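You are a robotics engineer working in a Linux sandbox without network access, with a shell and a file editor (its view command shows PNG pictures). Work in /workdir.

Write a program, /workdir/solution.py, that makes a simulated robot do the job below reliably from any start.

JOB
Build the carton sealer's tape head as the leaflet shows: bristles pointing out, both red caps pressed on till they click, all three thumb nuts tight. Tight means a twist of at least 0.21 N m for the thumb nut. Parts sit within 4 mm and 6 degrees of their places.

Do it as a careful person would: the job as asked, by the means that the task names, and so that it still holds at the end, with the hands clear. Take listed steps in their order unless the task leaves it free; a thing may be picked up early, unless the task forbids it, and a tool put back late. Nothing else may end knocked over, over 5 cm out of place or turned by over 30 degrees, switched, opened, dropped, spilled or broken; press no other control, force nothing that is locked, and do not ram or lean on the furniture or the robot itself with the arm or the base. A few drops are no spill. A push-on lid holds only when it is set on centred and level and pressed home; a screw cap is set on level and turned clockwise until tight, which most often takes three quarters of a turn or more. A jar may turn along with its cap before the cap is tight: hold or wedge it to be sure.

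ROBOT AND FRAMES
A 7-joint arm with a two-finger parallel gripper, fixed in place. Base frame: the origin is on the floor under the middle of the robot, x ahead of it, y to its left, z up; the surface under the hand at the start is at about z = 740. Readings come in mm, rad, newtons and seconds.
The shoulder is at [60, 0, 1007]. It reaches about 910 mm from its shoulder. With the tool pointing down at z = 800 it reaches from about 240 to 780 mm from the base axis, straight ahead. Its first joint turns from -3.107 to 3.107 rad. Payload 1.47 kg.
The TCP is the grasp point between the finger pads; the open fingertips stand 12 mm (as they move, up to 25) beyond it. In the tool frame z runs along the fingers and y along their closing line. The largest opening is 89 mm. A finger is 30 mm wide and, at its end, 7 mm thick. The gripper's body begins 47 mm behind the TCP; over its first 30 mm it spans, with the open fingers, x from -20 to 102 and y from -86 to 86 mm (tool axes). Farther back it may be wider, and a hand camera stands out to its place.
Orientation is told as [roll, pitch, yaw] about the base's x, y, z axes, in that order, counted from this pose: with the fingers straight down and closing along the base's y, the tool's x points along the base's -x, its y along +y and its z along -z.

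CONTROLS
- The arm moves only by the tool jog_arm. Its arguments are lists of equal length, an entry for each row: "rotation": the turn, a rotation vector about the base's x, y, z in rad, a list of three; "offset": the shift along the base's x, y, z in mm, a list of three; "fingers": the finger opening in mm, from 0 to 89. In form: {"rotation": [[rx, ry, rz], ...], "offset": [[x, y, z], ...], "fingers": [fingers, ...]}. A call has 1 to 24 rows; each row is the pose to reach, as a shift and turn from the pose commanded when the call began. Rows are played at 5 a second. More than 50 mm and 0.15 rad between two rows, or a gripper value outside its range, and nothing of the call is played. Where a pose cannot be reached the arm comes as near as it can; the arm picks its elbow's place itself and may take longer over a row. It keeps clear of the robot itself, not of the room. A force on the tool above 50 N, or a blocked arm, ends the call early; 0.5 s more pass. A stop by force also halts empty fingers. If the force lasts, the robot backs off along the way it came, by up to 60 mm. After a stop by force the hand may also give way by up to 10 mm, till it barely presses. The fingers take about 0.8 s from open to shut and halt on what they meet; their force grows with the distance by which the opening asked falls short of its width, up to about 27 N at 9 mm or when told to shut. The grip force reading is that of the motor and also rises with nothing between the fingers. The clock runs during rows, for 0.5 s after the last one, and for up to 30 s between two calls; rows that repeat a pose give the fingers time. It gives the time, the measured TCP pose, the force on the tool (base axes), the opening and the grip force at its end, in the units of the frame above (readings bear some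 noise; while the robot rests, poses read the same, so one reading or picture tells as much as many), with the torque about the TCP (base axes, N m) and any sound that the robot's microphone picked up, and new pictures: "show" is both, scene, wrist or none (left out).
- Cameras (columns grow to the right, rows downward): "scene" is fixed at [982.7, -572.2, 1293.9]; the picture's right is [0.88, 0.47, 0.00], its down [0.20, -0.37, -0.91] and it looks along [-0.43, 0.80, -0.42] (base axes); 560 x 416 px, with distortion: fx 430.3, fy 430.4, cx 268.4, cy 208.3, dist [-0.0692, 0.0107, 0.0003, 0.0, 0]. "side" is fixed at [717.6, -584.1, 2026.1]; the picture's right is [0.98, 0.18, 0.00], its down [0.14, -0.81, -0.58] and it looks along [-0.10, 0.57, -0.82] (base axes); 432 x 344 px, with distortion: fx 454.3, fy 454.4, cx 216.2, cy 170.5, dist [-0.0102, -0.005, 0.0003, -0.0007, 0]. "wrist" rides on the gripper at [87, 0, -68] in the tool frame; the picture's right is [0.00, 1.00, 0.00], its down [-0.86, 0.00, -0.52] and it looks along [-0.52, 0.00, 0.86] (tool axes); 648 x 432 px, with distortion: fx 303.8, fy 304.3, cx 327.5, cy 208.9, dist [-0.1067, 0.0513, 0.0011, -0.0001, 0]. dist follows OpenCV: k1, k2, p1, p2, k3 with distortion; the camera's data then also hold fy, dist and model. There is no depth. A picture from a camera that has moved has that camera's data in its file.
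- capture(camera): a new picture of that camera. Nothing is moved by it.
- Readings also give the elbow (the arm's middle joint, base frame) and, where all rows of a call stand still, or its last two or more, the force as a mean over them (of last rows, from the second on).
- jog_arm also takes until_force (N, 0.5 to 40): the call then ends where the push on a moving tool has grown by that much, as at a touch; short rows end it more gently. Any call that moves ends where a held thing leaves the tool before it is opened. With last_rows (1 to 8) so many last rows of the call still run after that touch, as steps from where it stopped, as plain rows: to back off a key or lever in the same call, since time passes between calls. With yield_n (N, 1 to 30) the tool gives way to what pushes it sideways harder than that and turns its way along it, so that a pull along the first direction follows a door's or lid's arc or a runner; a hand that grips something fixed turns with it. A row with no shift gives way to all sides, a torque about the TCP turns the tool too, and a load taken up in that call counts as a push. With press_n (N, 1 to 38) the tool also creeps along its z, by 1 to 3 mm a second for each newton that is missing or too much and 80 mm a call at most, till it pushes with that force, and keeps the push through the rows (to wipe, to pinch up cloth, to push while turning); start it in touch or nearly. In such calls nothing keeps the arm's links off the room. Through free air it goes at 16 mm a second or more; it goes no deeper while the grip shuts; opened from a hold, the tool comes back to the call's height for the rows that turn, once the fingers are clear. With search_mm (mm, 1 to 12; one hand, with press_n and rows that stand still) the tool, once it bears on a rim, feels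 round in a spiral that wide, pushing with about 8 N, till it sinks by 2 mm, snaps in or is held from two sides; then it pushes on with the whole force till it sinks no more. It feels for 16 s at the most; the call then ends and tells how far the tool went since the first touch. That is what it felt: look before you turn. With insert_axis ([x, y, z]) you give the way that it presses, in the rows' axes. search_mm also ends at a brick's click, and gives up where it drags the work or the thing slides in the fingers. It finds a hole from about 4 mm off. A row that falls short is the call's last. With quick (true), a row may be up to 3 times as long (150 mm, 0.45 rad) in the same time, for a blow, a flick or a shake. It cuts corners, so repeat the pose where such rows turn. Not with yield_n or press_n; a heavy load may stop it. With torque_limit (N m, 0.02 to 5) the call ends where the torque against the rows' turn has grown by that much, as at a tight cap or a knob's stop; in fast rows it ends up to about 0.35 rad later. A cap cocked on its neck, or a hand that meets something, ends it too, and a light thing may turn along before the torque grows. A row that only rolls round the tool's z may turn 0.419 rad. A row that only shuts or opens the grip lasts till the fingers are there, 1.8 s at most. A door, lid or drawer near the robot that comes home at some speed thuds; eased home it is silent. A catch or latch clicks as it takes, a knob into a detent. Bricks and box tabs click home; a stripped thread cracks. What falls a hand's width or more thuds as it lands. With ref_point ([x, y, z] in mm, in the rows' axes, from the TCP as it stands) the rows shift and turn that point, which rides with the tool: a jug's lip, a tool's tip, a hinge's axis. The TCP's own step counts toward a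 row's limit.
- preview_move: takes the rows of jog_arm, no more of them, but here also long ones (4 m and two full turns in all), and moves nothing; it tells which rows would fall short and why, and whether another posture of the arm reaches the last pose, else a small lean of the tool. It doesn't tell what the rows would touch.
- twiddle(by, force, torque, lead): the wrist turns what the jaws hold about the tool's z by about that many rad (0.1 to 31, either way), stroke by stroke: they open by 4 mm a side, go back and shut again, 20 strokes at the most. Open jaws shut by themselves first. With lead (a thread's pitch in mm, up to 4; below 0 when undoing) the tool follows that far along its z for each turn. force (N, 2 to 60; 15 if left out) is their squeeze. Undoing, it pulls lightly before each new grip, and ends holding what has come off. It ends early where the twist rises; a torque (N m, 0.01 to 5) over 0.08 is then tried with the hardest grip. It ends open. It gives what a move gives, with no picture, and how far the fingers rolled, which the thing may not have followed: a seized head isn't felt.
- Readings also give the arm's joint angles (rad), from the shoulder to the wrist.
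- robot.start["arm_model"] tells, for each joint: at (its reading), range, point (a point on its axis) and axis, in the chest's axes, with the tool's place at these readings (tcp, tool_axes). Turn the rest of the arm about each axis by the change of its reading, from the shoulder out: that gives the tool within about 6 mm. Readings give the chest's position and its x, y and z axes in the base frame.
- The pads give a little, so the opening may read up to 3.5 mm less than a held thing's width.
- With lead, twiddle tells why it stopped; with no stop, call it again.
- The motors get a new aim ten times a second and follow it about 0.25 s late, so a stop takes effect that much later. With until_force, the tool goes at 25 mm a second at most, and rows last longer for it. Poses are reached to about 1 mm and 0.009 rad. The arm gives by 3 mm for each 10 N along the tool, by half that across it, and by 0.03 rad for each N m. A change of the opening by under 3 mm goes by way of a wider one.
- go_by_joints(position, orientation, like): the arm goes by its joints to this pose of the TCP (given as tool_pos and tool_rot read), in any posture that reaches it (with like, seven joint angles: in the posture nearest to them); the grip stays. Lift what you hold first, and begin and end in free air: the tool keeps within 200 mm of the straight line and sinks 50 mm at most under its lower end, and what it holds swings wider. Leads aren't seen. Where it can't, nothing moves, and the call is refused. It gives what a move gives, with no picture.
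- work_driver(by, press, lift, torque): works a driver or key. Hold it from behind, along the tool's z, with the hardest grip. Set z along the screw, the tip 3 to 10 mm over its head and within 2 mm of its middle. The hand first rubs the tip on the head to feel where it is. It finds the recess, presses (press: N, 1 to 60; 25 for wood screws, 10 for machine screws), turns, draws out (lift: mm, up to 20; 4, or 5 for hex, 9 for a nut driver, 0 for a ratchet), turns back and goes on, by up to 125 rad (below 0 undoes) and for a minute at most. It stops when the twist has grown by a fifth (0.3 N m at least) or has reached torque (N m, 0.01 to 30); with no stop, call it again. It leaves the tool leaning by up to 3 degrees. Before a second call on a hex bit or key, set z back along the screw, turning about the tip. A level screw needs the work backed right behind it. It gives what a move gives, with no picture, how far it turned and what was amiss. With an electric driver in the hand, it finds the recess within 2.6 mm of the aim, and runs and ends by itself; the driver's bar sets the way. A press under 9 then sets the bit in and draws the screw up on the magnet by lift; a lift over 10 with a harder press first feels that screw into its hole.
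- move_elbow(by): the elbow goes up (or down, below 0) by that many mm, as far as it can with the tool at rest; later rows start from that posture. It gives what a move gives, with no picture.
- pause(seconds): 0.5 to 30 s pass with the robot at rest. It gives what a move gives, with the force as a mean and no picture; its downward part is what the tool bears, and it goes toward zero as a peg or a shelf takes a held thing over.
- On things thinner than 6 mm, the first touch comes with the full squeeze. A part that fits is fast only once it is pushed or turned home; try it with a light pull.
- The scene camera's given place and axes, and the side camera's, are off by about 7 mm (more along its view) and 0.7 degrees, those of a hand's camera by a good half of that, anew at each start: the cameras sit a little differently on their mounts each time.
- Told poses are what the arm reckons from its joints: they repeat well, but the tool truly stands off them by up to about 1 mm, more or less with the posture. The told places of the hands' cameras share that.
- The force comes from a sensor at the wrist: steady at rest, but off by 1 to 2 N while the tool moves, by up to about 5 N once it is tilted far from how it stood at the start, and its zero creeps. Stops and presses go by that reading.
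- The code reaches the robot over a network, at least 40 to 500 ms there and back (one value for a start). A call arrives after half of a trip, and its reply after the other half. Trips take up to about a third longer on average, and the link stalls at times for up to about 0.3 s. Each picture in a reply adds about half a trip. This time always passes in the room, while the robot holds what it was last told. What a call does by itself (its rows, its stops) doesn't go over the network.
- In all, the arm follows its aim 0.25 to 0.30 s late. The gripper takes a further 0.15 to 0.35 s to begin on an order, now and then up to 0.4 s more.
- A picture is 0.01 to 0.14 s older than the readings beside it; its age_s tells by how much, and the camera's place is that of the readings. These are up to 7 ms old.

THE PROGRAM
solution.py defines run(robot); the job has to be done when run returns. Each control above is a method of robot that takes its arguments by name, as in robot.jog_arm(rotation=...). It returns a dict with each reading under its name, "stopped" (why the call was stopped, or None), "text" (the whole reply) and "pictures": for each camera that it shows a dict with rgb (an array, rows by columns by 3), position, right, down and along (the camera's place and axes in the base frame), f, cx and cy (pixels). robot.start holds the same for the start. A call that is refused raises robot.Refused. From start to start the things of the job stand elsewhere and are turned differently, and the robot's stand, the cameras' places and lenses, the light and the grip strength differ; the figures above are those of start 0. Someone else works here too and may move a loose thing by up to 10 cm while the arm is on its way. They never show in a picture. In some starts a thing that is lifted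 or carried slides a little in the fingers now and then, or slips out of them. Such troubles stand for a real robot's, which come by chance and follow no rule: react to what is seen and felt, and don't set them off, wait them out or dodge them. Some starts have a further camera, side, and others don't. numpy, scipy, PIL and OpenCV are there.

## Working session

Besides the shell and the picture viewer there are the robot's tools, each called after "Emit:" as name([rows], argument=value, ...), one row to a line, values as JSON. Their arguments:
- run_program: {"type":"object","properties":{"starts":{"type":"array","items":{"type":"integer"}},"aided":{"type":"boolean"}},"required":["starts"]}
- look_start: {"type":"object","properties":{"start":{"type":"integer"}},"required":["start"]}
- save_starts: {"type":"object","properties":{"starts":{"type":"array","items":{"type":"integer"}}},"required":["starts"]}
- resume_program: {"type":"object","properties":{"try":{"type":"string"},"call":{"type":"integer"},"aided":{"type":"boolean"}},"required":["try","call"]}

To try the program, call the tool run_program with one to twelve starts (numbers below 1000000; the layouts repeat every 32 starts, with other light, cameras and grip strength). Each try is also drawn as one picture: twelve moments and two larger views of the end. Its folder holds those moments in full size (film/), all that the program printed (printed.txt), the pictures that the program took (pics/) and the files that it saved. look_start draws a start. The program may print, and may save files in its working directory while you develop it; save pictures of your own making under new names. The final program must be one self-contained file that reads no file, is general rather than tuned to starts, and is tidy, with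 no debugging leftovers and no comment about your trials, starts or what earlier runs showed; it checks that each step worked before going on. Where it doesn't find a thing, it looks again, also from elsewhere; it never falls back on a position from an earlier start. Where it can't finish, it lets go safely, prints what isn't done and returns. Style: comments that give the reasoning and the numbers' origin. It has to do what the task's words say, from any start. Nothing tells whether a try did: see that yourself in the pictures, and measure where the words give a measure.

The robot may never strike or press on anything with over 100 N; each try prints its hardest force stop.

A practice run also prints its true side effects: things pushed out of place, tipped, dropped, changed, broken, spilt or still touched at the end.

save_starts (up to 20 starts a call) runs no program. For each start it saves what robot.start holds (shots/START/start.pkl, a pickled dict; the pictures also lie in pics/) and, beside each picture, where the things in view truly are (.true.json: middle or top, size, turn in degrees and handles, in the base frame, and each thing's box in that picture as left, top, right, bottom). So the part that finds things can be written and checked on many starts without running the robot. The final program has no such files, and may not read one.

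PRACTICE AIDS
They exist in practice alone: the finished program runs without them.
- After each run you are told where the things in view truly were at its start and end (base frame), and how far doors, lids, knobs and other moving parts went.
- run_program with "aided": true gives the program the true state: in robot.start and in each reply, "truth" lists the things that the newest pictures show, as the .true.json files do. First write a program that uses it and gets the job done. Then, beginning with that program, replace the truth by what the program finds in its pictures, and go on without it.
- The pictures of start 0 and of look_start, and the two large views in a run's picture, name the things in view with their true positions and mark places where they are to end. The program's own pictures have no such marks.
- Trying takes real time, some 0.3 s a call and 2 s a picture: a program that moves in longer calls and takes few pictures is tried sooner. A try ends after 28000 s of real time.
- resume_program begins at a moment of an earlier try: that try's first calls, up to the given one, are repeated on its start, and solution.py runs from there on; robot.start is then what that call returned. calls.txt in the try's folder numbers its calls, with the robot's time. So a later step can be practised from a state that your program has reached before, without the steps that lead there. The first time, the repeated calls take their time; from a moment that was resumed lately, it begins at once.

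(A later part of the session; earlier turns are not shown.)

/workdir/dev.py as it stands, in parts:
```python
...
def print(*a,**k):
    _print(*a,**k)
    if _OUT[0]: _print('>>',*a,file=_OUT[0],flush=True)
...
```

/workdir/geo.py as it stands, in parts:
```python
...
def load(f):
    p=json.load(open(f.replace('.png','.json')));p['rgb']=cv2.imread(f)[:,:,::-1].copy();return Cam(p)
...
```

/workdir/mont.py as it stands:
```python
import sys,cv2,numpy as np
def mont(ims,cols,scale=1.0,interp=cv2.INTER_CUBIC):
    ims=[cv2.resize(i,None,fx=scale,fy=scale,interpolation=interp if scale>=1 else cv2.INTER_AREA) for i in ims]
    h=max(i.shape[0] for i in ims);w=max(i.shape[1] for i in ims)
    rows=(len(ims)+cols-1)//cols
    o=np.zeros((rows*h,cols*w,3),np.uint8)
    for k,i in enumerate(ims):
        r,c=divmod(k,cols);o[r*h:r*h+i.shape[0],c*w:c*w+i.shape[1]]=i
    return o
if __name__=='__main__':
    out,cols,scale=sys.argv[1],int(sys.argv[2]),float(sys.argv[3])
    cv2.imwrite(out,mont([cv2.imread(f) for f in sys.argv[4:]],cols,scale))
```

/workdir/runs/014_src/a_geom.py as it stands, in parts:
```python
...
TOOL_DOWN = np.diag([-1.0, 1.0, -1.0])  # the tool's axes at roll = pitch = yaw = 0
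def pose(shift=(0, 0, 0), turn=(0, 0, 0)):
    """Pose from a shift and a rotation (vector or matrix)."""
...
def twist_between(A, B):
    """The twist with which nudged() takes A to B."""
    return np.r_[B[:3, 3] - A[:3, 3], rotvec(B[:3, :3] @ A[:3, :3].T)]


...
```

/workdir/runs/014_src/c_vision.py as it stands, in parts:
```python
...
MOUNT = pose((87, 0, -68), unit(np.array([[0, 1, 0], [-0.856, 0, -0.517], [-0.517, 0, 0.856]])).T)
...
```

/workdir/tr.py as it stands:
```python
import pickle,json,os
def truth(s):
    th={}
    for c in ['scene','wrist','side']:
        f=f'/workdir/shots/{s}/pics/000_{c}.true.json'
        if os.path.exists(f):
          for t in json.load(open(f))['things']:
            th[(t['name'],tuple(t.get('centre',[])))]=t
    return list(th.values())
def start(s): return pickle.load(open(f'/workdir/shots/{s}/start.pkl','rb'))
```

Emit:
run_program(starts=[40,49,50,52,53,54,56,57,59,60,61,63])

```text
start 40: the program ran to its end; ended at 1377 s after 349 calls; force stops 0; side effects: none; picture: runs/014_start40/film.png
truly, at the start (base frame, mm): tape head side plate middle [521.0, -150.0, 784.0], turned -97.0 degrees; black spacer middle [361.0, 136.0, 780.0], turned -17.0 degrees; black spacer middle [610.0, 62.0, 771.0], turned 163.0 degrees; black spacer middle [319.0, -103.0, 771.0], turned 24.0 degrees; white guide roller middle [655.0, 13.0, 767.0], turned -52.0 degrees; white guide roller middle [389.0, 320.0, 767.0], turned -45.0 degrees; knurled brass roller middle [331.0, -18.0, 767.0], turned 28.0 degrees; yellow swing arm middle [356.0, -460.0, 775.0], turned 109.0 degrees; orange rubber roller middle [775.0, 95.0, 765.0], turned -128.0 degrees; yellow swing arm middle [455.0, -347.0, 775.0], turned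 39.0 degrees; orange rubber roller middle [545.0, 25.0, 765.0], turned 83.0 degrees; black link bar middle [379.0, -162.0, 759.0], turned -85.0 degrees; blue tape brush middle [677.0, -470.0, 770.0], turned -68.0 degrees; cover plate middle [478.0, -624.0, 756.0], turned 2.0 degrees; red retaining cap middle [578.0, 133.0, 748.0], turned 76.0 degrees; red retaining cap middle [312.0, 342.0, 748.0], turned -176.0 degrees
truly, at the end (base frame, mm): tape head side plate middle [521.0, -150.0, 784.0], turned -97.0 degrees; black spacer middle [518.0, -149.0, 780.0], turned 48.0 degrees; black spacer middle [577.0, -46.0, 780.0], turned -166.0 degrees; black spacer middle [552.0, -264.0, 780.0], turned -88.0 degrees; white guide roller middle [570.0, -83.0, 782.0], turned 11.0 degrees; white guide roller middle [554.0, -227.0, 782.0], turned 171.0 degrees; knurled brass roller middle [562.0, -155.0, 782.0], turned 59.0 degrees; yellow swing arm middle [487.0, -215.0, 784.0], turned -151.0 degrees; orange rubber roller middle [447.0, -237.0, 782.0], turned 133.0 degrees; yellow swing arm middle [503.0, -79.0, 784.0], turned 138.0 degrees; orange rubber roller middle [470.0, -49.0, 782.0], turned 118.0 degrees; black link bar middle [487.0, -146.0, 760.0], turned 83.0 degrees; blue tape brush middle [460.0, -143.0, 779.0], turned -96.0 degrees; cover plate middle [521.0, -150.0, 827.0], turned -97.0 degrees; red retaining cap middle [469.0, -49.0, 816.0], turned -20.0 degrees; red retaining cap middle [447.0, -237.0, 816.0], turned 144.0 degrees
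thumb nut: stands up to 0.26 N m
thumb nut: stands up to 0.26 N m
thumb nut: stands up to 0.32 N m
The tape head is built: every part was seen on its seat, the caps are pressed on and the nuts are tight.
calls 350 time 1376.9 cpu 273

start 49: the program ran to its end; ended at 1271 s after 358 calls; force stops 0; side effects: none; picture: runs/014_start49/film.png
truly, at the start (base frame, mm): tape head side plate middle [489.0, -70.0, 784.0], turned -170.0 degrees; black spacer middle [607.0, 132.0, 771.0], turned 28.0 degrees; black spacer middle [370.0, -362.0, 771.0], turned -14.0 degrees; black spacer middle [399.0, 222.0, 780.0], turned -55.0 degrees; white guide roller middle [357.0, -255.0, 767.0], turned 172.0 degrees; white guide roller middle [557.0, 113.0, 767.0], turned 27.0 degrees; knurled brass roller middle [311.0, -8.0, 767.0], turned -124.0 degrees; yellow swing arm middle [261.0, -327.0, 775.0], turned 82.0 degrees; orange rubber roller middle [597.0, 272.0, 765.0], turned 128.0 degrees; yellow swing arm middle [477.0, -218.0, 775.0], turned 16.0 degrees; orange rubber roller middle [595.0, 207.0, 765.0], turned -93.0 degrees; black link bar middle [297.0, -152.0, 759.0], turned -96.0 degrees; blue tape brush middle [283.0, -488.0, 770.0], turned 116.0 degrees; cover plate middle [526.0, -523.0, 772.0], turned 113.0 degrees; red retaining cap middle [464.0, 298.0, 748.0], turned -40.0 degrees; red retaining cap middle [377.0, 313.0, 748.0], turned 24.0 degrees
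truly, at the end (base frame, mm): tape head side plate middle [488.0, -70.0, 784.0], turned -171.0 degrees; black spacer middle [604.0, -96.0, 780.0], turned 64.0 degrees; black spacer middle [387.0, -132.0, 780.0], turned 28.0 degrees; black spacer middle [488.0, -67.0, 780.0], turned -143.0 degrees; white guide roller middle [424.0, -123.0, 782.0], turned -122.0 degrees; white guide roller middle [566.0, -99.0, 782.0], turned 3.0 degrees; knurled brass roller middle [495.0, -111.0, 782.0], turned 162.0 degrees; yellow swing arm middle [418.0, -55.0, 784.0], turned 134.0 degrees; orange rubber roller middle [387.0, -23.0, 782.0], turned 6.0 degrees; yellow swing arm middle [552.0, -33.0, 784.0], turned 64.0 degrees; orange rubber roller middle [572.0, 7.0, 782.0], turned 21.0 degrees; black link bar middle [484.0, -37.0, 760.0], turned 9.0 degrees; blue tape brush middle [479.0, -9.0, 779.0], turned -170.0 degrees; cover plate middle [489.0, -70.0, 827.0], turned -171.0 degrees; red retaining cap middle [572.0, 7.0, 816.0], turned -61.0 degrees; red retaining cap middle [387.0, -22.0, 816.0], turned -70.0 degrees
thumb nut: stands up to 0.33 N m
thumb nut: stands up to 0.32 N m
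thumb nut: stands up to 0.34 N m
The tape head is built: every part was seen on its seat, the caps are pressed on and the nuts are tight.
calls 359 time 1271.4 cpu 282

start 50: the program ran to its end; ended at 1527 s after 424 calls; force stops 0; side effects: none; picture: runs/014_start50/film.png
truly, at the start (base frame, mm): tape head side plate middle [591.0, -27.0, 784.0], turned -89.0 degrees; black spacer middle [775.0, 268.0, 771.0], turned -180.0 degrees; black spacer middle [598.0, 277.0, 771.0], turned 137.0 degrees; black spacer middle [465.0, 266.0, 780.0], turned 35.0 degrees; white guide roller middle [601.0, 226.0, 767.0], turned -117.0 degrees; white guide roller middle [298.0, 155.0, 767.0], turned -122.0 degrees; knurled brass roller middle [292.0, 22.0, 767.0], turned 122.0 degrees; yellow swing arm middle [383.0, -288.0, 775.0], turned 91.0 degrees; orange rubber roller middle [367.0, 318.0, 765.0], turned -59.0 degrees; yellow swing arm middle [585.0, -219.0, 775.0], turned 177.0 degrees; orange rubber roller middle [383.0, 83.0, 774.0], turned -56.0 degrees; black link bar middle [320.0, -149.0, 759.0], turned -98.0 degrees; blue tape brush middle [525.0, -298.0, 770.0], turned 141.0 degrees; cover plate middle [717.0, -397.0, 770.0], turned 3.0 degrees; red retaining cap middle [598.0, 392.0, 748.0], turned 73.0 degrees; red retaining cap middle [687.0, 173.0, 748.0], turned 49.0 degrees
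truly, at the end (base frame, mm): tape head side plate middle [591.0, -27.0, 784.0], turned -89.0 degrees; black spacer middle [637.0, -136.0, 780.0], turned 57.0 degrees; black spacer middle [635.0, 84.0, 780.0], turned 178.0 degrees; black spacer middle [588.0, -27.0, 780.0], turned 15.0 degrees; white guide roller middle [632.0, 46.0, 782.0], turned -117.0 degrees; white guide roller middle [634.0, -98.0, 782.0], turned 107.0 degrees; knurled brass roller middle [632.0, -26.0, 782.0], turned 131.0 degrees; yellow swing arm middle [566.0, -95.0, 784.0], turned -144.0 degrees; orange rubber roller middle [529.0, -122.0, 782.0], turned -30.0 degrees; yellow swing arm middle [564.0, 41.0, 784.0], turned 146.0 degrees; orange rubber roller middle [527.0, 67.0, 782.0], turned -168.0 degrees; black link bar middle [558.0, -27.0, 760.0], turned -89.0 degrees; blue tape brush middle [530.0, -27.0, 779.0], turned -90.0 degrees; cover plate middle [592.0, -27.0, 827.0], turned -89.0 degrees; red retaining cap middle [530.0, -122.0, 816.0], turned -8.0 degrees; red retaining cap middle [527.0, 67.0, 816.0], turned 116.0 degrees
link bar: stopped in row 8: the held thing left the tool; the commanded pose is now the measured one
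red cap: stopped in row 11: the held thing left the tool; the commanded pose is now the measured one
cover plate: it cannot be made out in the fingers
cover plate: none is in sight
thumb nut: stands up to 0.41 N m
thumb nut: stands up to 0.27 N m
thumb nut: stands up to 0.43 N m
The tape head is built: every part was seen on its seat, the caps are pressed on and the nuts are tight.
calls 425 time 1526.6 cpu 357

start 52: the program ran to its end; ended at 1210 s after 357 calls; force stops 0; side effects: none; picture: runs/014_start52/film.png
truly, at the start (base frame, mm): tape head side plate middle [483.0, 13.0, 784.0], turned 174.0 degrees; black spacer middle [280.0, 403.0, 771.0], turned -9.0 degrees; black spacer middle [279.0, 163.0, 771.0], turned -162.0 degrees; black spacer middle [544.0, 341.0, 771.0], turned 107.0 degrees; white guide roller middle [458.0, 447.0, 767.0], turned 28.0 degrees; white guide roller middle [603.0, 271.0, 767.0], turned 88.0 degrees; knurled brass roller middle [553.0, 249.0, 767.0], turned -60.0 degrees; yellow swing arm middle [492.0, -171.0, 775.0], turned 12.0 degrees; orange rubber roller middle [525.0, 165.0, 765.0], turned -151.0 degrees; yellow swing arm middle [373.0, -216.0, 775.0], turned -92.0 degrees; orange rubber roller middle [407.0, 197.0, 774.0], turned 148.0 degrees; black link bar middle [292.0, -5.0, 759.0], turned -68.0 degrees; blue tape brush middle [305.0, -436.0, 770.0], turned -5.0 degrees; cover plate middle [583.0, -448.0, 772.0], turned 93.0 degrees; red retaining cap middle [620.0, 433.0, 748.0], turned -102.0 degrees; red retaining cap middle [306.0, 454.0, 748.0], turned -51.0 degrees
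truly, at the end (base frame, mm): tape head side plate middle [483.0, 12.0, 784.0], turned 174.0 degrees; black spacer middle [484.0, 16.0, 780.0], turned -52.0 degrees; black spacer middle [588.0, -42.0, 780.0], turned -128.0 degrees; black spacer middle [369.0, -21.0, 780.0], turned 68.0 degrees; white guide roller middle [407.0, -22.0, 782.0], turned 22.0 degrees; white guide roller middle [551.0, -35.0, 782.0], turned 42.0 degrees; knurled brass roller middle [479.0, -29.0, 782.0], turned 162.0 degrees; yellow swing arm middle [553.0, 32.0, 784.0], turned 50.0 degrees; orange rubber roller middle [582.0, 67.0, 782.0], turned -118.0 degrees; yellow swing arm middle [418.0, 46.0, 784.0], turned 120.0 degrees; orange rubber roller middle [396.0, 85.0, 782.0], turned 72.0 degrees; black link bar middle [486.0, 46.0, 760.0], turned -5.0 degrees; blue tape brush middle [489.0, 73.0, 779.0], turned 175.0 degrees; cover plate middle [484.0, 13.0, 828.0], turned 175.0 degrees; red retaining cap middle [396.0, 85.0, 816.0], turned 99.0 degrees; red retaining cap middle [582.0, 67.0, 816.0], turned -150.0 degrees
thumb nut: stands up to 0.33 N m
thumb nut: stands up to 0.24 N m
thumb nut: stands up to 0.30 N m
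The tape head is built: every part was seen on its seat, the caps are pressed on and the nuts are tight.
calls 358 time 1210.3 cpu 302

start 53: the program ran to its end; ended at 1491 s after 406 calls; force stops 0; side effects: none; picture: runs/014_start53/film.png
truly, at the start (base frame, mm): tape head side plate middle [524.0, -150.0, 784.0], turned -90.0 degrees; black spacer middle [428.0, 74.0, 780.0], turned -53.0 degrees; black spacer middle [609.0, 222.0, 771.0], turned 159.0 degrees; black spacer middle [329.0, 104.0, 771.0], turned -86.0 degrees; white guide roller middle [386.0, 358.0, 767.0], turned 141.0 degrees; white guide roller middle [508.0, 342.0, 767.0], turned -99.0 degrees; knurled brass roller middle [426.0, -34.0, 767.0], turned 29.0 degrees; yellow swing arm middle [408.0, -375.0, 775.0], turned -28.0 degrees; orange rubber roller middle [353.0, -148.0, 765.0], turned -150.0 degrees; yellow swing arm middle [646.0, -202.0, 775.0], turned 71.0 degrees; orange rubber roller middle [405.0, -88.0, 765.0], turned 180.0 degrees; black link bar middle [421.0, -236.0, 759.0], turned -90.0 degrees; blue tape brush middle [403.0, -530.0, 770.0], turned 82.0 degrees; cover plate middle [598.0, -450.0, 772.0], turned -101.0 degrees; red retaining cap middle [587.0, 105.0, 748.0], turned 131.0 degrees; red retaining cap middle [676.0, 41.0, 748.0], turned 77.0 degrees
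truly, at the end (base frame, mm): tape head side plate middle [523.0, -150.0, 784.0], turned -90.0 degrees; black spacer middle [568.0, -40.0, 780.0], turned -54.0 degrees; black spacer middle [569.0, -260.0, 780.0], turned -4.0 degrees; black spacer middle [520.0, -150.0, 780.0], turned -57.0 degrees; white guide roller middle [565.0, -222.0, 782.0], turned -20.0 degrees; white guide roller middle [565.0, -78.0, 782.0], turned -114.0 degrees; knurled brass roller middle [565.0, -150.0, 782.0], turned -104.0 degrees; yellow swing arm middle [497.0, -219.0, 784.0], turned -144.0 degrees; orange rubber roller middle [461.0, -245.0, 782.0], turned -110.0 degrees; yellow swing arm middle [497.0, -83.0, 784.0], turned 146.0 degrees; orange rubber roller middle [460.0, -58.0, 782.0], turned 96.0 degrees; black link bar middle [490.0, -151.0, 760.0], turned 90.0 degrees; blue tape brush middle [462.0, -150.0, 779.0], turned -89.0 degrees; cover plate middle [524.0, -149.0, 827.0], turned -90.0 degrees; red retaining cap middle [461.0, -245.0, 816.0], turned 118.0 degrees; red retaining cap middle [459.0, -58.0, 816.0], turned 35.0 degrees
tape brush: the fingers met something on their way to it
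thumb nut: stands up to 0.29 N m
thumb nut: stands up to 0.25 N m
thumb nut: stands up to 0.33 N m
The tape head is built: every part was seen on its seat, the caps are pressed on and the nuts are tight.
calls 407 time 1490.6 cpu 328

start 54: the program ran to its end; ended at 1393 s after 371 calls; force stops 0; side effects: none; picture: runs/014_start54/film.png
truly, at the start (base frame, mm): tape head side plate middle [553.0, 19.0, 784.0], turned -84.0 degrees; black spacer middle [581.0, 443.0, 771.0], turned 162.0 degrees; black spacer middle [334.0, 332.0, 771.0], turned 82.0 degrees; black spacer middle [426.0, 464.0, 771.0], turned 15.0 degrees; white guide roller middle [631.0, 467.0, 767.0], turned 0.0 degrees; white guide roller middle [397.0, 281.0, 776.0], turned -163.0 degrees; knurled brass roller middle [570.0, 308.0, 767.0], turned 92.0 degrees; yellow swing arm middle [342.0, -158.0, 775.0], turned 68.0 degrees; orange rubber roller middle [518.0, 515.0, 765.0], turned 0.0 degrees; yellow swing arm middle [425.0, -189.0, 775.0], turned 97.0 degrees; orange rubber roller middle [586.0, 376.0, 765.0], turned -28.0 degrees; black link bar middle [352.0, -1.0, 759.0], turned -94.0 degrees; blue tape brush middle [393.0, -328.0, 770.0], turned -70.0 degrees; cover plate middle [524.0, -296.0, 772.0], turned -91.0 degrees; red retaining cap middle [600.0, 207.0, 748.0], turned 78.0 degrees; red retaining cap middle [676.0, 330.0, 748.0], turned -138.0 degrees
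truly, at the end (base frame, mm): tape head side plate middle [553.0, 19.0, 784.0], turned -84.0 degrees; black spacer middle [608.0, -85.0, 780.0], turned 8.0 degrees; black spacer middle [586.0, 133.0, 780.0], turned 135.0 degrees; black spacer middle [550.0, 19.0, 780.0], turned -30.0 degrees; white guide roller middle [601.0, -48.0, 782.0], turned -105.0 degrees; white guide roller middle [587.0, 95.0, 782.0], turned -147.0 degrees; knurled brass roller middle [594.0, 24.0, 782.0], turned 123.0 degrees; yellow swing arm middle [533.0, -51.0, 784.0], turned -140.0 degrees; orange rubber roller middle [499.0, -80.0, 782.0], turned 32.0 degrees; yellow swing arm middle [520.0, 85.0, 784.0], turned 151.0 degrees; orange rubber roller middle [481.0, 107.0, 782.0], turned -94.0 degrees; black link bar middle [519.0, 16.0, 760.0], turned -84.0 degrees; blue tape brush middle [492.0, 13.0, 779.0], turned -84.0 degrees; cover plate middle [553.0, 20.0, 827.0], turned -84.0 degrees; red retaining cap middle [481.0, 107.0, 816.0], turned 26.0 degrees; red retaining cap middle [499.0, -80.0, 816.0], turned -177.0 degrees
swing arm: stopped in row 12: the held thing left the tool; the commanded pose is now the measured one
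thumb nut: stands up to 0.29 N m
thumb nut: stands up to 0.34 N m
thumb nut: stands up to 0.31 N m
The tape head is built: every part was seen on its seat, the caps are pressed on and the nuts are tight.
calls 372 time 1393.2 cpu 318

start 56: the program ran to its end; ended at 1318 s after 352 calls; force stops 0; side effects: none; picture: runs/014_start56/film.png
truly, at the start (base frame, mm): tape head side plate middle [514.0, -70.0, 784.0], turned -87.0 degrees; black spacer middle [581.0, 126.0, 771.0], turned 125.0 degrees; black spacer middle [652.0, 309.0, 771.0], turned -39.0 degrees; black spacer middle [563.0, 283.0, 771.0], turned 42.0 degrees; white guide roller middle [311.0, 100.0, 767.0], turned 177.0 degrees; white guide roller middle [345.0, -30.0, 767.0], turned 48.0 degrees; knurled brass roller middle [641.0, 209.0, 767.0], turned 45.0 degrees; yellow swing arm middle [334.0, -424.0, 775.0], turned 169.0 degrees; orange rubber roller middle [721.0, 172.0, 765.0], turned -96.0 degrees; yellow swing arm middle [397.0, -257.0, 775.0], turned 91.0 degrees; orange rubber roller middle [310.0, 171.0, 765.0], turned 9.0 degrees; black link bar middle [335.0, -151.0, 759.0], turned -94.0 degrees; blue tape brush middle [537.0, -587.0, 770.0], turned -136.0 degrees; cover plate middle [537.0, -436.0, 772.0], turned -2.0 degrees; red retaining cap middle [587.0, 366.0, 748.0], turned -61.0 degrees; red retaining cap middle [617.0, -25.0, 748.0], turned -34.0 degrees
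truly, at the end (base frame, mm): tape head side plate middle [513.0, -70.0, 784.0], turned -87.0 degrees; black spacer middle [552.0, 42.0, 780.0], turned 162.0 degrees; black spacer middle [510.0, -70.0, 780.0], turned 15.0 degrees; black spacer middle [564.0, -177.0, 780.0], turned -112.0 degrees; white guide roller middle [559.0, -139.0, 782.0], turned 50.0 degrees; white guide roller middle [551.0, 4.0, 782.0], turned 102.0 degrees; knurled brass roller middle [555.0, -68.0, 782.0], turned 63.0 degrees; yellow swing arm middle [491.0, -139.0, 784.0], turned -142.0 degrees; orange rubber roller middle [456.0, -167.0, 782.0], turned -44.0 degrees; yellow swing arm middle [483.0, -3.0, 784.0], turned 148.0 degrees; orange rubber roller middle [445.0, 21.0, 782.0], turned -63.0 degrees; black link bar middle [480.0, -72.0, 760.0], turned -87.0 degrees; blue tape brush middle [452.0, -73.0, 779.0], turned -86.0 degrees; cover plate middle [514.0, -70.0, 827.0], turned -87.0 degrees; red retaining cap middle [456.0, -167.0, 816.0], turned -133.0 degrees; red retaining cap middle [445.0, 21.0, 816.0], turned -103.0 degrees
thumb nut: stands up to 0.27 N m
thumb nut: the fingers met something on their way to it
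thumb nut: stands up to 0.39 N m
thumb nut: stands up to 0.31 N m
The tape head is built: every part was seen on its seat, the caps are pressed on and the nuts are tight.
calls 353 time 1317.9 cpu 296

start 57: the program ran to its end; ended at 573 s after 274 calls; force stops 0; side effects: none; picture: runs/014_start57/film.png
truly, at the start (base frame, mm): tape head side plate middle [447.0, 360.0, 784.0], turned -44.0 degrees; black spacer middle [24.0, 635.0, 771.0], turned 83.0 degrees; black spacer middle [153.0, 361.0, 771.0], turned 146.0 degrees; black spacer middle [84.0, 398.0, 771.0], turned -98.0 degrees; white guide roller middle [498.0, 452.0, 767.0], turned -141.0 degrees; white guide roller middle [-23.0, 600.0, 767.0], turned -13.0 degrees; knurled brass roller middle [468.0, 500.0, 767.0], turned 23.0 degrees; yellow swing arm middle [451.0, 82.0, 775.0], turned -108.0 degrees; orange rubber roller middle [395.0, 572.0, 765.0], turned 54.0 degrees; yellow swing arm middle [572.0, 107.0, 775.0], turned -53.0 degrees; orange rubber roller middle [289.0, 768.0, 765.0], turned -123.0 degrees; black link bar middle [362.0, 252.0, 759.0], turned -38.0 degrees; blue tape brush middle [626.0, 2.0, 770.0], turned 83.0 degrees; cover plate middle [739.0, 119.0, 768.0], turned -59.0 degrees; red retaining cap middle [23.0, 476.0, 748.0], turned 77.0 degrees; red retaining cap middle [121.0, 675.0, 748.0], turned -65.0 degrees
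truly, at the end (base frame, mm): tape head side plate middle [447.0, 360.0, 784.0], turned -44.0 degrees; black spacer middle [24.0, 635.0, 771.0], turned 83.0 degrees; black spacer middle [153.0, 361.0, 771.0], turned 146.0 degrees; black spacer middle [84.0, 398.0, 771.0], turned -98.0 degrees; white guide roller middle [498.0, 452.0, 767.0], turned -141.0 degrees; white guide roller middle [-23.0, 600.0, 767.0], turned -13.0 degrees; knurled brass roller middle [468.0, 500.0, 767.0], turned 23.0 degrees; yellow swing arm middle [381.0, 388.0, 784.0], turned -169.0 degrees; orange rubber roller middle [395.0, 572.0, 765.0], turned 54.0 degrees; yellow swing arm middle [478.0, 293.0, 784.0], turned -99.0 degrees; orange rubber roller middle [289.0, 768.0, 765.0], turned -123.0 degrees; black link bar middle [503.0, 122.0, 743.0], turned -75.0 degrees; blue tape brush middle [626.0, 2.0, 770.0], turned 83.0 degrees; cover plate middle [739.0, 119.0, 768.0], turned -59.0 degrees; red retaining cap middle [23.0, 476.0, 748.0], turned 77.0 degrees; red retaining cap middle [121.0, 675.0, 748.0], turned -65.0 degrees
link bar: the fingers shut to 0 mm, not 16
link bar: it has slid too far in the fingers
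link bar: the fingers shut to 0 mm, not 16
link bar: the fingers shut to 0 mm, not 16
link bar: it has slid too far in the fingers
link bar: the fingers shut to 0 mm, not 16
link bar: the fingers shut to 0 mm, not 16
link bar: it has slid too far in the fingers
Stopped, as the link bar could not be fitted. Not fitted: link bar, tape brush, orange roller, orange roller, red cap, red cap, white roller, white roller, brass roller, black spacer, black spacer, black spacer, cover plate, thumb nut, thumb nut, thumb nut.
calls 275 time 572.5 cpu 128

start 59: the program ran to its end; ended at 794 s after 367 calls; force stops 0; side effects: none; picture: runs/014_start59/film.png
truly, at the start (base frame, mm): tape head side plate middle [483.0, 3.0, 784.0], turned -83.0 degrees; black spacer middle [379.0, 149.0, 771.0], turned 136.0 degrees; black spacer middle [655.0, 13.0, 771.0], turned 170.0 degrees; black spacer middle [280.0, 165.0, 771.0], turned 172.0 degrees; white guide roller middle [602.0, 139.0, 767.0], turned 122.0 degrees; white guide roller middle [254.0, 314.0, 767.0], turned 132.0 degrees; knurled brass roller middle [339.0, 504.0, 767.0], turned -85.0 degrees; yellow swing arm middle [302.0, -80.0, 775.0], turned -172.0 degrees; orange rubber roller middle [596.0, 487.0, 765.0], turned -31.0 degrees; yellow swing arm middle [422.0, -448.0, 775.0], turned -159.0 degrees; orange rubber roller middle [725.0, 353.0, 765.0], turned -107.0 degrees; black link bar middle [320.0, 53.0, 759.0], turned -73.0 degrees; blue tape brush middle [382.0, -289.0, 770.0], turned -52.0 degrees; cover plate middle [629.0, -306.0, 770.0], turned -62.0 degrees; red retaining cap middle [248.0, 427.0, 748.0], turned 105.0 degrees; red retaining cap middle [268.0, 230.0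, 748.0], turned -103.0 degrees
truly, at the end (base frame, mm): tape head side plate middle [483.0, 3.0, 784.0], turned -83.0 degrees; black spacer middle [379.0, 149.0, 771.0], turned 136.0 degrees; black spacer middle [655.0, 13.0, 771.0], turned 170.0 degrees; black spacer middle [280.0, 165.0, 771.0], turned 172.0 degrees; white guide roller middle [602.0, 139.0, 767.0], turned 122.0 degrees; white guide roller middle [516.0, 79.0, 782.0], turned 99.0 degrees; knurled brass roller middle [339.0, 504.0, 767.0], turned -85.0 degrees; yellow swing arm middle [449.0, 67.0, 784.0], turned 153.0 degrees; orange rubber roller middle [433.0, -98.0, 782.0], turned -57.0 degrees; yellow swing arm middle [466.0, -68.0, 784.0], turned -137.0 degrees; orange rubber roller middle [410.0, 88.0, 782.0], turned -151.0 degrees; black link bar middle [450.0, -1.0, 760.0], turned 97.0 degrees; blue tape brush middle [423.0, -4.0, 779.0], turned -83.0 degrees; cover plate middle [395.0, -232.0, 756.0], turned -60.0 degrees; red retaining cap middle [433.0, -98.0, 816.0], turned 25.0 degrees; red retaining cap middle [409.0, 88.0, 816.0], turned -91.0 degrees
white roller: the fingers cannot get at it
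white roller: the fingers cannot get at it
white roller: none is in sight
white roller: the fingers cannot get at it
white roller: the fingers cannot get at it
white roller: none is in sight
white roller: none is in sight
white roller: none is in sight
Stopped, as the white roller could not be fitted. Not fitted: white roller, brass roller, black spacer, black spacer, black spacer, cover plate, thumb nut, thumb nut, thumb nut.
calls 368 time 794.2 cpu 285

start 60: the program ran to its end; ended at 1364 s after 362 calls; force stops 0; side effects: none; picture: runs/014_start60/film.png
truly, at the start (base frame, mm): tape head side plate middle [474.0, 0.0, 784.0], turned -90.0 degrees; black spacer middle [404.0, 357.0, 780.0], turned -33.0 degrees; black spacer middle [475.0, -158.0, 771.0], turned -158.0 degrees; black spacer middle [594.0, 232.0, 771.0], turned -16.0 degrees; white guide roller middle [570.0, 465.0, 767.0], turned 152.0 degrees; white guide roller middle [357.0, 139.0, 767.0], turned 40.0 degrees; knurled brass roller middle [304.0, 116.0, 767.0], turned -15.0 degrees; yellow swing arm middle [426.0, -237.0, 775.0], turned 6.0 degrees; orange rubber roller middle [480.0, 189.0, 765.0], turned -91.0 degrees; yellow swing arm middle [280.0, -189.0, 775.0], turned 116.0 degrees; orange rubber roller middle [259.0, 260.0, 765.0], turned 50.0 degrees; black link bar middle [314.0, -19.0, 759.0], turned -72.0 degrees; blue tape brush middle [339.0, -337.0, 770.0], turned -138.0 degrees; cover plate middle [536.0, -472.0, 764.0], turned 32.0 degrees; red retaining cap middle [497.0, 486.0, 748.0], turned -13.0 degrees; red retaining cap middle [281.0, 358.0, 748.0], turned -163.0 degrees
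truly, at the end (base frame, mm): tape head side plate middle [474.0, 0.0, 784.0], turned -90.0 degrees; black spacer middle [470.0, 0.0, 780.0], turned 11.0 degrees; black spacer middle [518.0, 111.0, 780.0], turned -93.0 degrees; black spacer middle [518.0, -109.0, 780.0], turned 179.0 degrees; white guide roller middle [515.0, 72.0, 782.0], turned 149.0 degrees; white guide roller middle [516.0, -72.0, 782.0], turned -9.0 degrees; knurled brass roller middle [515.0, 0.0, 782.0], turned 4.0 degrees; yellow swing arm middle [447.0, 68.0, 784.0], turned 145.0 degrees; orange rubber roller middle [411.0, 94.0, 782.0], turned -146.0 degrees; yellow swing arm middle [447.0, -68.0, 784.0], turned -145.0 degrees; orange rubber roller middle [410.0, -94.0, 782.0], turned 44.0 degrees; black link bar middle [440.0, 1.0, 760.0], turned -90.0 degrees; blue tape brush middle [412.0, 0.0, 779.0], turned -89.0 degrees; cover plate middle [474.0, 0.0, 827.0], turned -90.0 degrees; red retaining cap middle [410.0, -94.0, 816.0], turned -61.0 degrees; red retaining cap middle [411.0, 94.0, 816.0], turned -147.0 degrees
white roller: none is in sight
thumb nut: stands up to 0.37 N m
thumb nut: stands up to 0.27 N m
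thumb nut: stands up to 0.32 N m
The tape head is built: every part was seen on its seat, the caps are pressed on and the nuts are tight.
calls 363 time 1363.9 cpu 334

start 61: the program ran to its end; ended at 1389 s after 348 calls; force stops 0; side effects: none; picture: runs/014_start61/film.png
truly, at the start (base frame, mm): tape head side plate middle [551.0, -48.0, 784.0], turned -66.0 degrees; black spacer middle [466.0, 206.0, 780.0], turned -128.0 degrees; black spacer middle [379.0, 355.0, 780.0], turned 106.0 degrees; black spacer middle [782.0, 262.0, 771.0], turned 167.0 degrees; white guide roller middle [609.0, 302.0, 767.0], turned 40.0 degrees; white guide roller middle [723.0, 360.0, 767.0], turned 28.0 degrees; knurled brass roller middle [356.0, 124.0, 767.0], turned -81.0 degrees; yellow swing arm middle [342.0, -224.0, 775.0], turned -128.0 degrees; orange rubber roller middle [453.0, 520.0, 765.0], turned 128.0 degrees; yellow swing arm middle [472.0, -276.0, 775.0], turned -99.0 degrees; orange rubber roller middle [629.0, 468.0, 765.0], turned -65.0 degrees; black link bar middle [330.0, 7.0, 759.0], turned -82.0 degrees; blue tape brush middle [380.0, -431.0, 770.0], turned -125.0 degrees; cover plate middle [645.0, -385.0, 772.0], turned 130.0 degrees; red retaining cap middle [510.0, 438.0, 748.0], turned -155.0 degrees; red retaining cap middle [589.0, 185.0, 748.0], turned -39.0 degrees
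truly, at the end (base frame, mm): tape head side plate middle [551.0, -48.0, 784.0], turned -66.0 degrees; black spacer middle [548.0, 70.0, 780.0], turned 154.0 degrees; black spacer middle [548.0, -50.0, 780.0], turned 67.0 degrees; white guide roller middle [561.0, 34.0, 782.0], turned 91.0 degrees; white guide roller middle [618.0, -98.0, 782.0], turned -41.0 degrees; knurled brass roller middle [589.0, -32.0, 782.0], turned -48.0 degrees; yellow swing arm middle [554.0, -122.0, 784.0], turned -121.0 degrees; orange rubber roller middle [531.0, -160.0, 782.0], turned 147.0 degrees; yellow swing arm middle [500.0, 4.0, 784.0], turned 169.0 degrees; orange rubber roller middle [455.0, 13.0, 782.0], turned -138.0 degrees; black link bar middle [521.0, -62.0, 760.0], turned -66.0 degrees; blue tape brush middle [495.0, -73.0, 779.0], turned -66.0 degrees; cover plate middle [552.0, -48.0, 827.0], turned -66.0 degrees; red retaining cap middle [531.0, -160.0, 816.0], turned 142.0 degrees; red retaining cap middle [456.0, 13.0, 816.0], turned -101.0 degrees; thumb nut middle [548.0, 70.0, 822.0], turned -132.0 degrees
thumb nut: stands up to 0.23 N m
thumb nut: stands up to 0.27 N m
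thumb nut: stands up to 0.27 N m
The tape head is built: every part was seen on its seat, the caps are pressed on and the nuts are tight.
calls 349 time 1388.8 cpu 242

start 63: the program ran to its end; ended at 1341 s after 363 calls; force stops 0; side effects: none; picture: runs/014_start63/film.png
truly, at the start (base frame, mm): tape head side plate middle [484.0, -118.0, 784.0], turned -87.0 degrees; black spacer middle [629.0, 208.0, 771.0], turned 171.0 degrees; black spacer middle [506.0, 203.0, 771.0], turned -102.0 degrees; black spacer middle [643.0, 99.0, 771.0], turned -99.0 degrees; white guide roller middle [490.0, 307.0, 767.0], turned -1.0 degrees; white guide roller middle [340.0, 249.0, 776.0], turned 164.0 degrees; knurled brass roller middle [516.0, 97.0, 767.0], turned -111.0 degrees; yellow swing arm middle [367.0, -115.0, 775.0], turned -94.0 degrees; orange rubber roller middle [268.0, 81.0, 765.0], turned -180.0 degrees; yellow swing arm middle [413.0, -421.0, 775.0], turned -102.0 degrees; orange rubber roller middle [414.0, 368.0, 765.0], turned -115.0 degrees; black link bar middle [283.0, -93.0, 759.0], turned -82.0 degrees; blue tape brush middle [258.0, -406.0, 770.0], turned 99.0 degrees; cover plate middle [583.0, -441.0, 772.0], turned -89.0 degrees; red retaining cap middle [413.0, 423.0, 748.0], turned -73.0 degrees; red retaining cap middle [683.0, 148.0, 748.0], turned -28.0 degrees
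truly, at the end (base frame, mm): tape head side plate middle [484.0, -118.0, 784.0], turned -87.0 degrees; black spacer middle [481.0, -118.0, 780.0], turned 150.0 degrees; black spacer middle [534.0, -226.0, 780.0], turned 99.0 degrees; black spacer middle [523.0, -6.0, 780.0], turned -51.0 degrees; white guide roller middle [529.0, -188.0, 782.0], turned -149.0 degrees; white guide roller middle [522.0, -45.0, 782.0], turned 147.0 degrees; knurled brass roller middle [525.0, -116.0, 782.0], turned -92.0 degrees; yellow swing arm middle [455.0, -52.0, 784.0], turned 147.0 degrees; orange rubber roller middle [417.0, -27.0, 782.0], turned 139.0 degrees; yellow swing arm middle [461.0, -188.0, 784.0], turned -142.0 degrees; orange rubber roller middle [426.0, -216.0, 782.0], turned -101.0 degrees; black link bar middle [451.0, -120.0, 760.0], turned -87.0 degrees; blue tape brush middle [423.0, -122.0, 779.0], turned -87.0 degrees; cover plate middle [484.0, -119.0, 827.0], turned -87.0 degrees; red retaining cap middle [426.0, -215.0, 816.0], turned -168.0 degrees; red retaining cap middle [417.0, -27.0, 816.0], turned -61.0 degrees
thumb nut: stands up to 0.27 N m
thumb nut: stands up to 0.30 N m
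thumb nut: stands up to 0.35 N m
The tape head is built: every part was seen on its seat, the caps are pressed on and the nuts are tight.
calls 364 time 1341.0 cpu 283
```

```bash
cd /workdir; cat lg.sh; ./lg.sh 014_start57 70 170 | cut -c1-170
```

```text
#!/bin/bash
# lg.sh run from to [exclude-regex]
awk -v a=$2 -v b=$3 '{ if ($1+0>0) n=$1+0; if (n>=a && n<=b) print }' /workdir/runs/$1/log.txt | grep -v -E "${4:-   arm|zzzz}" | cut -c1-150
 70 close look True [-0.5 -0.1 -0.0 0 -0 1]
 70 plan swing  0 True [0.3 422.7 800.4 0 -0 2356] [0.8 538.3 808.6 0 0 752] 40 30.00 9.16
 72 shut 21.60 22 27.50 [-0.2 -0.6 0.4]
 73 gripped 0.94 [0.1 -0.4 -0.2 -0 1 -1]
 76   held 0.92 [-0.2 0.1 -0.0 -0 -3 -4]
 76   plate 0.97 [-0.0 -0.0 0.0 -0 1 1]
 76  error [0.2 2.8 -10.6 1 -2 -10]
 78   held 0.94 [-0.1 0.0 0.0 0 -1 0]
 78   plate 0.97 [0.2 -0.0 -0.2 -1 1 0]
 78  error [-0.1 0.1 0.6 2 0 -1]
 79 entry True 1.10 [0.1 -0.1 -1.3]
 80 down 6.30 [-0.8 -0.7 0.6] stopped in row 14: the force on the tool
 83   plate 0.96 [-0.1 -0.2 0.1 1 -0 -0]
 83 seated False 0.95 [0.3 0.1 -0.1 -2 3 8]
 83 == swing arm 212
 85 close look True [0.3 0.2 -0.0 0 0 -6]
 85 plan swing  0 True [0.3 505.2 800.4 0 0 262] [0.7 542.3 808.4 1 2 -926] 40 30.00 9.20
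 87 shut 22.00 22 28.20 [0.1 -0.4 -0.1]
 88 gripped 0.92 [-0.4 0.2 -0.3 -2 3 2]
 91   held 0.93 [-0.0 0.1 0.1 0 -1 1]
 91   plate 0.88 [-0.1 -0.2 0.2 -1 -1 -1]
 91  error [3.8 -1.5 -9.4 -2 -4 -9]
 93   held 0.95 [-0.0 0.0 0.0 -1 0 -1]
 93   plate 0.89 [0.1 0.2 -0.2 -1 0 -0]
 93  error [-0.0 -0.5 -0.2 -3 5 2]
 94 entry True 0.70 [-0.1 -0.2 -1.3]
 95 down 6.00 [-0.2 -0.3 0.4] stopped in row 14: the force on the tool
 98   plate 0.88 [0.1 -0.1 0.0 0 0 0]
 98 seated False 0.96 [0.5 -0.1 0.4 2 2 -1]
 98 == link bar 242
100 close look True [0.4 -0.5 -0.0 -0 -0 1]
100 plan link b 0 True [0.5 411.7 781.5 -0 -0 -1207] [0.9 495.4 781.9 0 0 1491] 33.80 2.94 3.17
102 shut 0.00 15.80 21.30 [0.1 -0.5 -0.3]
102 TROUBLE [0.5 413.1 787.0 -4 -4 -1203] 254.30
>> link bar: the fingers shut to 0 mm, not 16
112 close look True [-1.8 -2.1 -0.0 -0 -0 4]
112 plan link b 0 True [0.5 409.4 781.5 -0 -0 -1200] [0.9 495.4 781.9 -0 -0 1491] 33.80 2.98 3.17
115 shut 16.00 15.80 27.80 [0 -0.6 0]
116 gripped 0.77 [-0.8 0.5 -0.1 -0 -0 -9]
120   held 0.79 [-0.0 0.1 -0.0 0 0 -1]
120   plate 0.88 [0.0 0.3 -0.1 -1 0 0]
120 TROUBLE [0.9 495.7 806.7 4 6 1518] 290.00
>> link bar: it has slid too far in the fingers
123 set down [0.0 0.0 -0.5 0 -0 -0] 
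133 close look True [-2.5 -0.3 -0.0 0 -0 0]
133 plan link b 0 True [0.3 523.5 765.6 -0 -0 5] [0.9 495.5 781.6 -0 0 1492] 33.80 30.00 3.14
135 shut 0.00 15.80 23.10 [-0.2 -0.3 -0.1]
135 TROUBLE [0.3 526.6 771.2 0 -0 2] 321.40
>> link bar: the fingers shut to 0 mm, not 16
```

```bash
cd /workdir && cat > raw.py <<'E'
import pickle,sys,numpy as np
np.set_printoptions(precision=1,suppress=True,linewidth=200)
L=pickle.load(open(f'runs/{sys.argv[1]}/log.pkl','rb'));p=None
for i,(n,k,o) in enumerate(L):
    if not isinstance(o,dict): continue
    if int(sys.argv[2])<=i<=int(sys.argv[3]):
        if n=='jog_arm': print(i,len(k['offset']),'asked',np.array(k['offset'][-1]),'got-asked',np.array(o['tool_pos'])-p-k['offset'][-1],'f',k['fingers'][-1],k.get('until_force',''),np.array(o['tool_pos']),o['ft_force'],(o['stopped'] or '')[:40], o['text'][:int(sys.argv[4])].replace('\n',' | ') if len(sys.argv)>4 else '')
        else: print(i,n,np.array(o.get('tool_pos',0)))
    if 'tool_pos' in o: p=np.array(o['tool_pos'])
E
python3 raw.py 014_start57 68 83; python3 raw.py 014_start57 99 102 200; python3 raw.py 014_start57 0 10; ./lg.sh 014_start57 0 69 | cut -c1-150 | head -30
```

```text
68 capture 0
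69 8 asked [  22.3 -238.8  -29. ] got-asked [-0.3  0.6 -0.2] f 40.0  [460.3 126.2 865.8] [-0.2, -0.3, -0.2]  
70 capture 0
71 16 asked [ -0.1   0.7 -60.1] got-asked [ 0.5 -0.6 -0.1] f 40.0 6.0 [460.7 126.3 805.6] [0.0, -0.2, -0.1]  
72 1 asked [0. 0. 0.] got-asked [-0.1  0.   0.1] f 0.0  [460.6 126.3 805.7] [-0.2, -0.6, 0.4]  
73 capture 0
74 4 asked [ 0.  0. 28.] got-asked [ 0.  -0.2  0.4] f 0.0  [460.6 126.1 834.1] [-0.2, -0.2, -1.3]  
75 15 asked [-36.7 270.3  55.6] got-asked [-0.3  0.4  0.3] f 0.0  [423.6 396.8 890. ] [-0.2, -0.2, -1.2]  
76 capture 0
77 2 asked [  0.1   2.7 -10.6] got-asked [ 0.4 -0.3 -0.5] f 0.0  [424.1 399.2 878.9] [0.0, -0.4, -1.4]  
78 capture 0
79 8 asked [-0.1  0.  -8.4] got-asked [0.3 0.5 0.2] f 0.0 4.0 [424.3 399.7 870.7] [0.1, -0.1, -1.3]  
80 14 asked [  0.    0.  -63.8] got-asked [ 0.2 -0.1  7.8] f 0.0 6.0 [424.5 399.6 814.7] [-0.8, -0.7, 0.6] stopped in row 14: the force on the tool 
81 1 asked [0. 0. 0.] got-asked [0.  0.1 0. ] f 28.0  [424.5 399.7 814.7] [-0.1, -0.1, -0.2]  
82 4 asked [ 0.1 -0.2 50. ] got-asked [-0.8 -0.4  0.2] f 28.0  [423.8 399.1 864.9] [0.0, 0.1, -0.1]  
83 capture 0
99 10 asked [ -71.6 -126.7  -18.2] got-asked [-0.1  0.6  0.5] f 33.8  [416.5 210.  847.3] [0.2, -0.5, 0.1]  time: 246.9 | tool_pos: [416.5, 210.0, 847.3] | tool_rot: [0.003, -0.002, 2.474] | ft_force: [0.2, -0.5, 0.1] | wrist_torque: [0.07, 0.04, -0.01] | opening: 34.4 | finger_force: 0.0 | joint angles: [0.586, 0.005, -
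100 capture 0
101 16 asked [  0.2  -2.1 -59.8] got-asked [ 0.2  0.2 -0.5] f 33.8 6.0 [416.9 208.1 787. ] [-0.1, -0.4, 0.0]  time: 252.8 | tool_pos: [416.9, 208.1, 787.0] | tool_rot: [-0.002, 0.005, 2.466] | ft_force: [-0.1, -0.4, 0.0] | wrist_torque: [0.07, -0.01, 0.01] | opening: 34.4 | finger_force: 0.0 | joint angles: [0.581, 0.148, 
102 1 asked [0. 0. 0.] got-asked [-0.1 -0.2 -0.1] f 0.0  [416.8 207.9 786.9] [0.1, -0.5, -0.3]  time: 254.3 | tool_pos: [416.8, 207.9, 786.9] | tool_rot: [-0.002, 0.005, 2.466] | ft_force: [0.1, -0.5, -0.3] | mean force: [-0.01, -0.36, 0.13] | wrist_torque: [0.07, 0.02, 0.0] | opening: 0.0 | finger_force: 21.
0 start [ 386.6  368.  1062.8]
1 3 asked [ 0.   0.  47.2] got-asked [ 0.3 -0.5 -0.7] f 89.0  [ 386.9  367.5 1109.3] [-0.1, -0.2, -0.4]  
2 go_by_joints [ 380.7 -459.  1109.8]
3 6 asked [  5.7  -8.2 -45. ] got-asked [ 0.5 -0.   0.3] f 89.0  [ 386.9 -467.2 1065.1] [-0.7, -0.9, -0.3]  
4 capture 0
5 9 asked [208.5 271.7   6.6] got-asked [-0.1  0.9  0.3] f 89.0  [ 595.3 -194.6 1072. ] [0.0, -1.0, -0.1]  
6 capture 0
7 9 asked [ 15.2 341.9  -0.2] got-asked [ 0.  -0.1 -0.5] f 89.0  [ 610.5  147.2 1071.3] [0.3, -0.3, 0.4]  
8 capture 0
9 9 asked [-184.1  289.     0.4] got-asked [-0.2 -0.7  0.3] f 89.0  [ 426.2  435.5 1072. ] [0.5, -0.2, 0.4]  
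10 capture 0
 68   found: [('leaflet', 627, 553, 875, 0.0, 0.87)]
 68   found: [('bin', 286, 947, 801, 0.0, 0.81)]
 68   found: [('cover p', 738, 120, 766, 0.09, 0.94)]
 68   found: [('peg boa', 155, 509, 756, 0.0, 0.84)]
 68   found: [('swing a', 571, 108, 774, 0.0, 0.93), ('swing a', 450, 83, 774, 0.0, 0.9)]
 68   found: [('tape br', 625, 3, 770, 0.0, 0.89)]
 68   found: [('link ba', 361, 253, 759, 0.0, 0.82)]
 68   found: [('red cap', 22, 476, 748, 0.0, 0.95), ('orange ', 394, 572, 765, 0.0, 0.93), ('orange ', 288, 767, 765, 0.0, 0.82), ('red cap', 120, 675
 68   found: [('thumb n', 255, 353, 747, 0.0, 0.94), ('thumb n', 225, 580, 747, 0.0, 0.93), ('brass r', 467, 500, 767, 0.0, 0.92), ('thumb n', 76, 732
 68   found: [('white r', -24, 600, 767, 0.0, 0.94), ('white r', 497, 453, 767, 0.0, 0.93)]
 68   found: [('black s', 23, 636, 771, 0.0, 0.81), ('black s', 84, 398, 771, 0.0, 0.78), ('black s', 153, 361, 771, 0.0, 0.75)]
 68 == swing arm 151
```

```bash
cd /workdir && cat > t_mount.py <<'E'
from lib import *
for d in sorted(glob.glob('runs/01[14]_start*')):
    L=pickle.load(open(d+'/log.pkl','rb'));M=[];T=None
    for n,k,o in L:
        if not isinstance(o,dict): continue
        if 'tool_pos' in o: T=pose(o['tool_pos'],Rotation.from_euler('xyz',o['tool_rot']).as_matrix()@TOOL_DOWN)
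        p=o.get('pictures',{}).get('wrist')
        if p: M.append(twist_between(MOUNT,inv(T)@pose(p['position'],np.array([p['right'],p['down'],p['along']]).T))*[1,1,1,1e3,1e3,1e3])
    M=np.array(M);p=L[0][2]['pictures']['wrist'];print(d[5:],M[0],np.median(M,0),M.std(0)[:3],p['f'],p['cx'])
print(p.keys(),L[0][2].keys())
E
python3 t_mount.py
```

```text
011_start0 [ 0.1   0.4   0.3   0.21  0.5  -1.12] [-1.07 -0.35  0.19  0.15 -0.02 -0.56] [0.64 0.46 0.27] 303.8 327.5
011_start1 [-0.34  0.27  0.03 -0.51 -2.    1.27] [-0.22 -0.32  0.27 -0.58  0.58  0.41] [0.38 0.37 0.24] 303.8 327.5
011_start12 [-0.04  0.34  0.23 -0.28  2.04 -0.94] [-0.46 -0.46  0.21  0.84 -1.24 -0.66] [0.41 0.29 0.22] 303.8 327.5
011_start13 [-0.9   0.5   0.3  -0.91  1.66 -1.39] [ 0.04  0.07  0.27  0.98 -0.79 -1.08] [0.33 0.46 0.26] 303.8 327.5
011_start14 [ 0.4  -0.6   0.4  -2.33  0.14  0.47] [-0.91  0.17  0.2   1.   -0.38  1.01] [0.51 0.57 0.33] 303.8 327.5
011_start16 [-0.66 -0.63  0.07 -0.51 -0.39  2.24] [-0.46  0.53  0.18  0.13  0.46  1.1 ] [0.52 0.56 0.29] 303.8 327.5
011_start19 [-0.26 -0.66 -0.03  0.22 -0.03 -0.12] [-0.74  0.41  0.28  0.05 -0.56 -0.73] [0.59 0.48 0.23] 303.8 327.5
011_start23 [-0.83 -0.63  0.43  0.91 -0.96 -0.1 ] [-0.81  0.21  0.25 -0.86 -0.5  -1.  ] [0.37 0.37 0.25] 303.8 327.5
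011_start26 [ 0.06 -0.6  -0.07  0.66  0.47 -0.47] [-0.65  0.5   0.2   0.11 -0.05  0.1 ] [0.54 0.57 0.3 ] 303.8 327.5
011_start30 [-1.2  -0.44  0.4   0.7   0.89 -1.23] [ 0.04  0.42  0.28 -0.74 -0.67 -1.1 ] [0.44 0.68 0.2 ] 303.8 327.5
011_start4 [-0.8  -0.32  0.2   0.87 -1.08 -0.27] [-0.3   0.43  0.27 -0.04  0.14 -0.92] [0.42 0.44 0.31] 303.8 327.5
011_start5 [ 0.   -0.07  0.3   0.49 -0.45  0.45] [-0.79 -0.05  0.2  -0.74  0.43  0.84] [0.32 0.41 0.3 ] 303.8 327.5
014_start40 [ 0.3  -0.3   0.3   1.1  -0.53  0.85] [-0.76  0.24  0.27 -0.6   0.26  0.3 ] [0.39 0.48 0.28] 303.8 327.5
014_start49 [-1.1   0.37  0.1  -0.46 -1.89  1.18] [ 0.07 -0.3   0.26  0.48  0.73  0.4 ] [0.37 0.46 0.21] 303.8 327.5
014_start50 [0.06 0.87 0.13 3.09 0.72 1.31] [-0.81 -0.24  0.23 -0.73 -0.13  0.9 ] [0.47 0.61 0.27] 303.8 327.5
014_start52 [-0.9  -0.3   0.3   0.74  0.94 -1.88] [-0.03  0.2   0.29 -0.29 -0.94 -0.84] [0.4  0.48 0.27] 303.8 327.5
014_start53 [-0.2   0.3   0.3   0.26  0.89  0.06] [-0.74 -0.19  0.22 -0.06 -0.71 -0.67] [0.42 0.43 0.38] 303.8 327.5
014_start54 [-0.16  0.14  0.37  0.24 -1.42 -0.81] [-0.62 -0.35  0.23 -0.29 -0.02 -0.79] [0.38 0.33 0.19] 303.8 327.5
014_start56 [-1.1   0.27  0.1  -0.93 -0.14  2.22] [-0.08 -0.22  0.34  0.14  0.    1.37] [0.36 0.34 0.29] 303.8 327.5
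014_start57 [-3.58  0.38  5.77 -0.14 -0.92 -2.07] [-3.58 -0.37  5.6   0.61 -0.23 -1.63] [0.39 0.37 0.25] 303.8 327.5
014_start59 [-1.1   0.47  0.1   1.24 -0.58  2.2 ] [-0.01 -0.08  0.45 -1.07 -0.48  0.33] [0.34 0.61 0.32] 303.8 327.5
014_start60 [-1.1  -0.7   0.5   0.02  0.94  0.17] [-0.19  0.45  0.29  0.51 -1.05  0.76] [0.48 0.42 0.25] 303.8 327.5
014_start61 [-1.    0.3   0.2   0.   -0.09 -2.37] [ 0.12 -0.37  0.26 -0.01 -0.01 -2.11] [0.43 0.62 0.29] 303.8 327.5
014_start63 [-1.    0.87  0.3   0.4   1.03  0.39] [-0.04 -0.52  0.24 -0.05 -0.42  0.36] [0.55 0.59 0.33] 303.8 327.5
dict_keys(['position', 'right', 'down', 'along', 'f', 'cx', 'cy', 'fy', 'dist', 'model', 'age_s']) dict_keys(['stopped', 'text', 'time', 'tool_pos', 'tool_rot', 'ft_force', 'wrist_torque', 'opening', 'finger_force', 'joint angles', 'elbow', 'chest position', 'chest axes', 'pictures', 'arm_model'])
```

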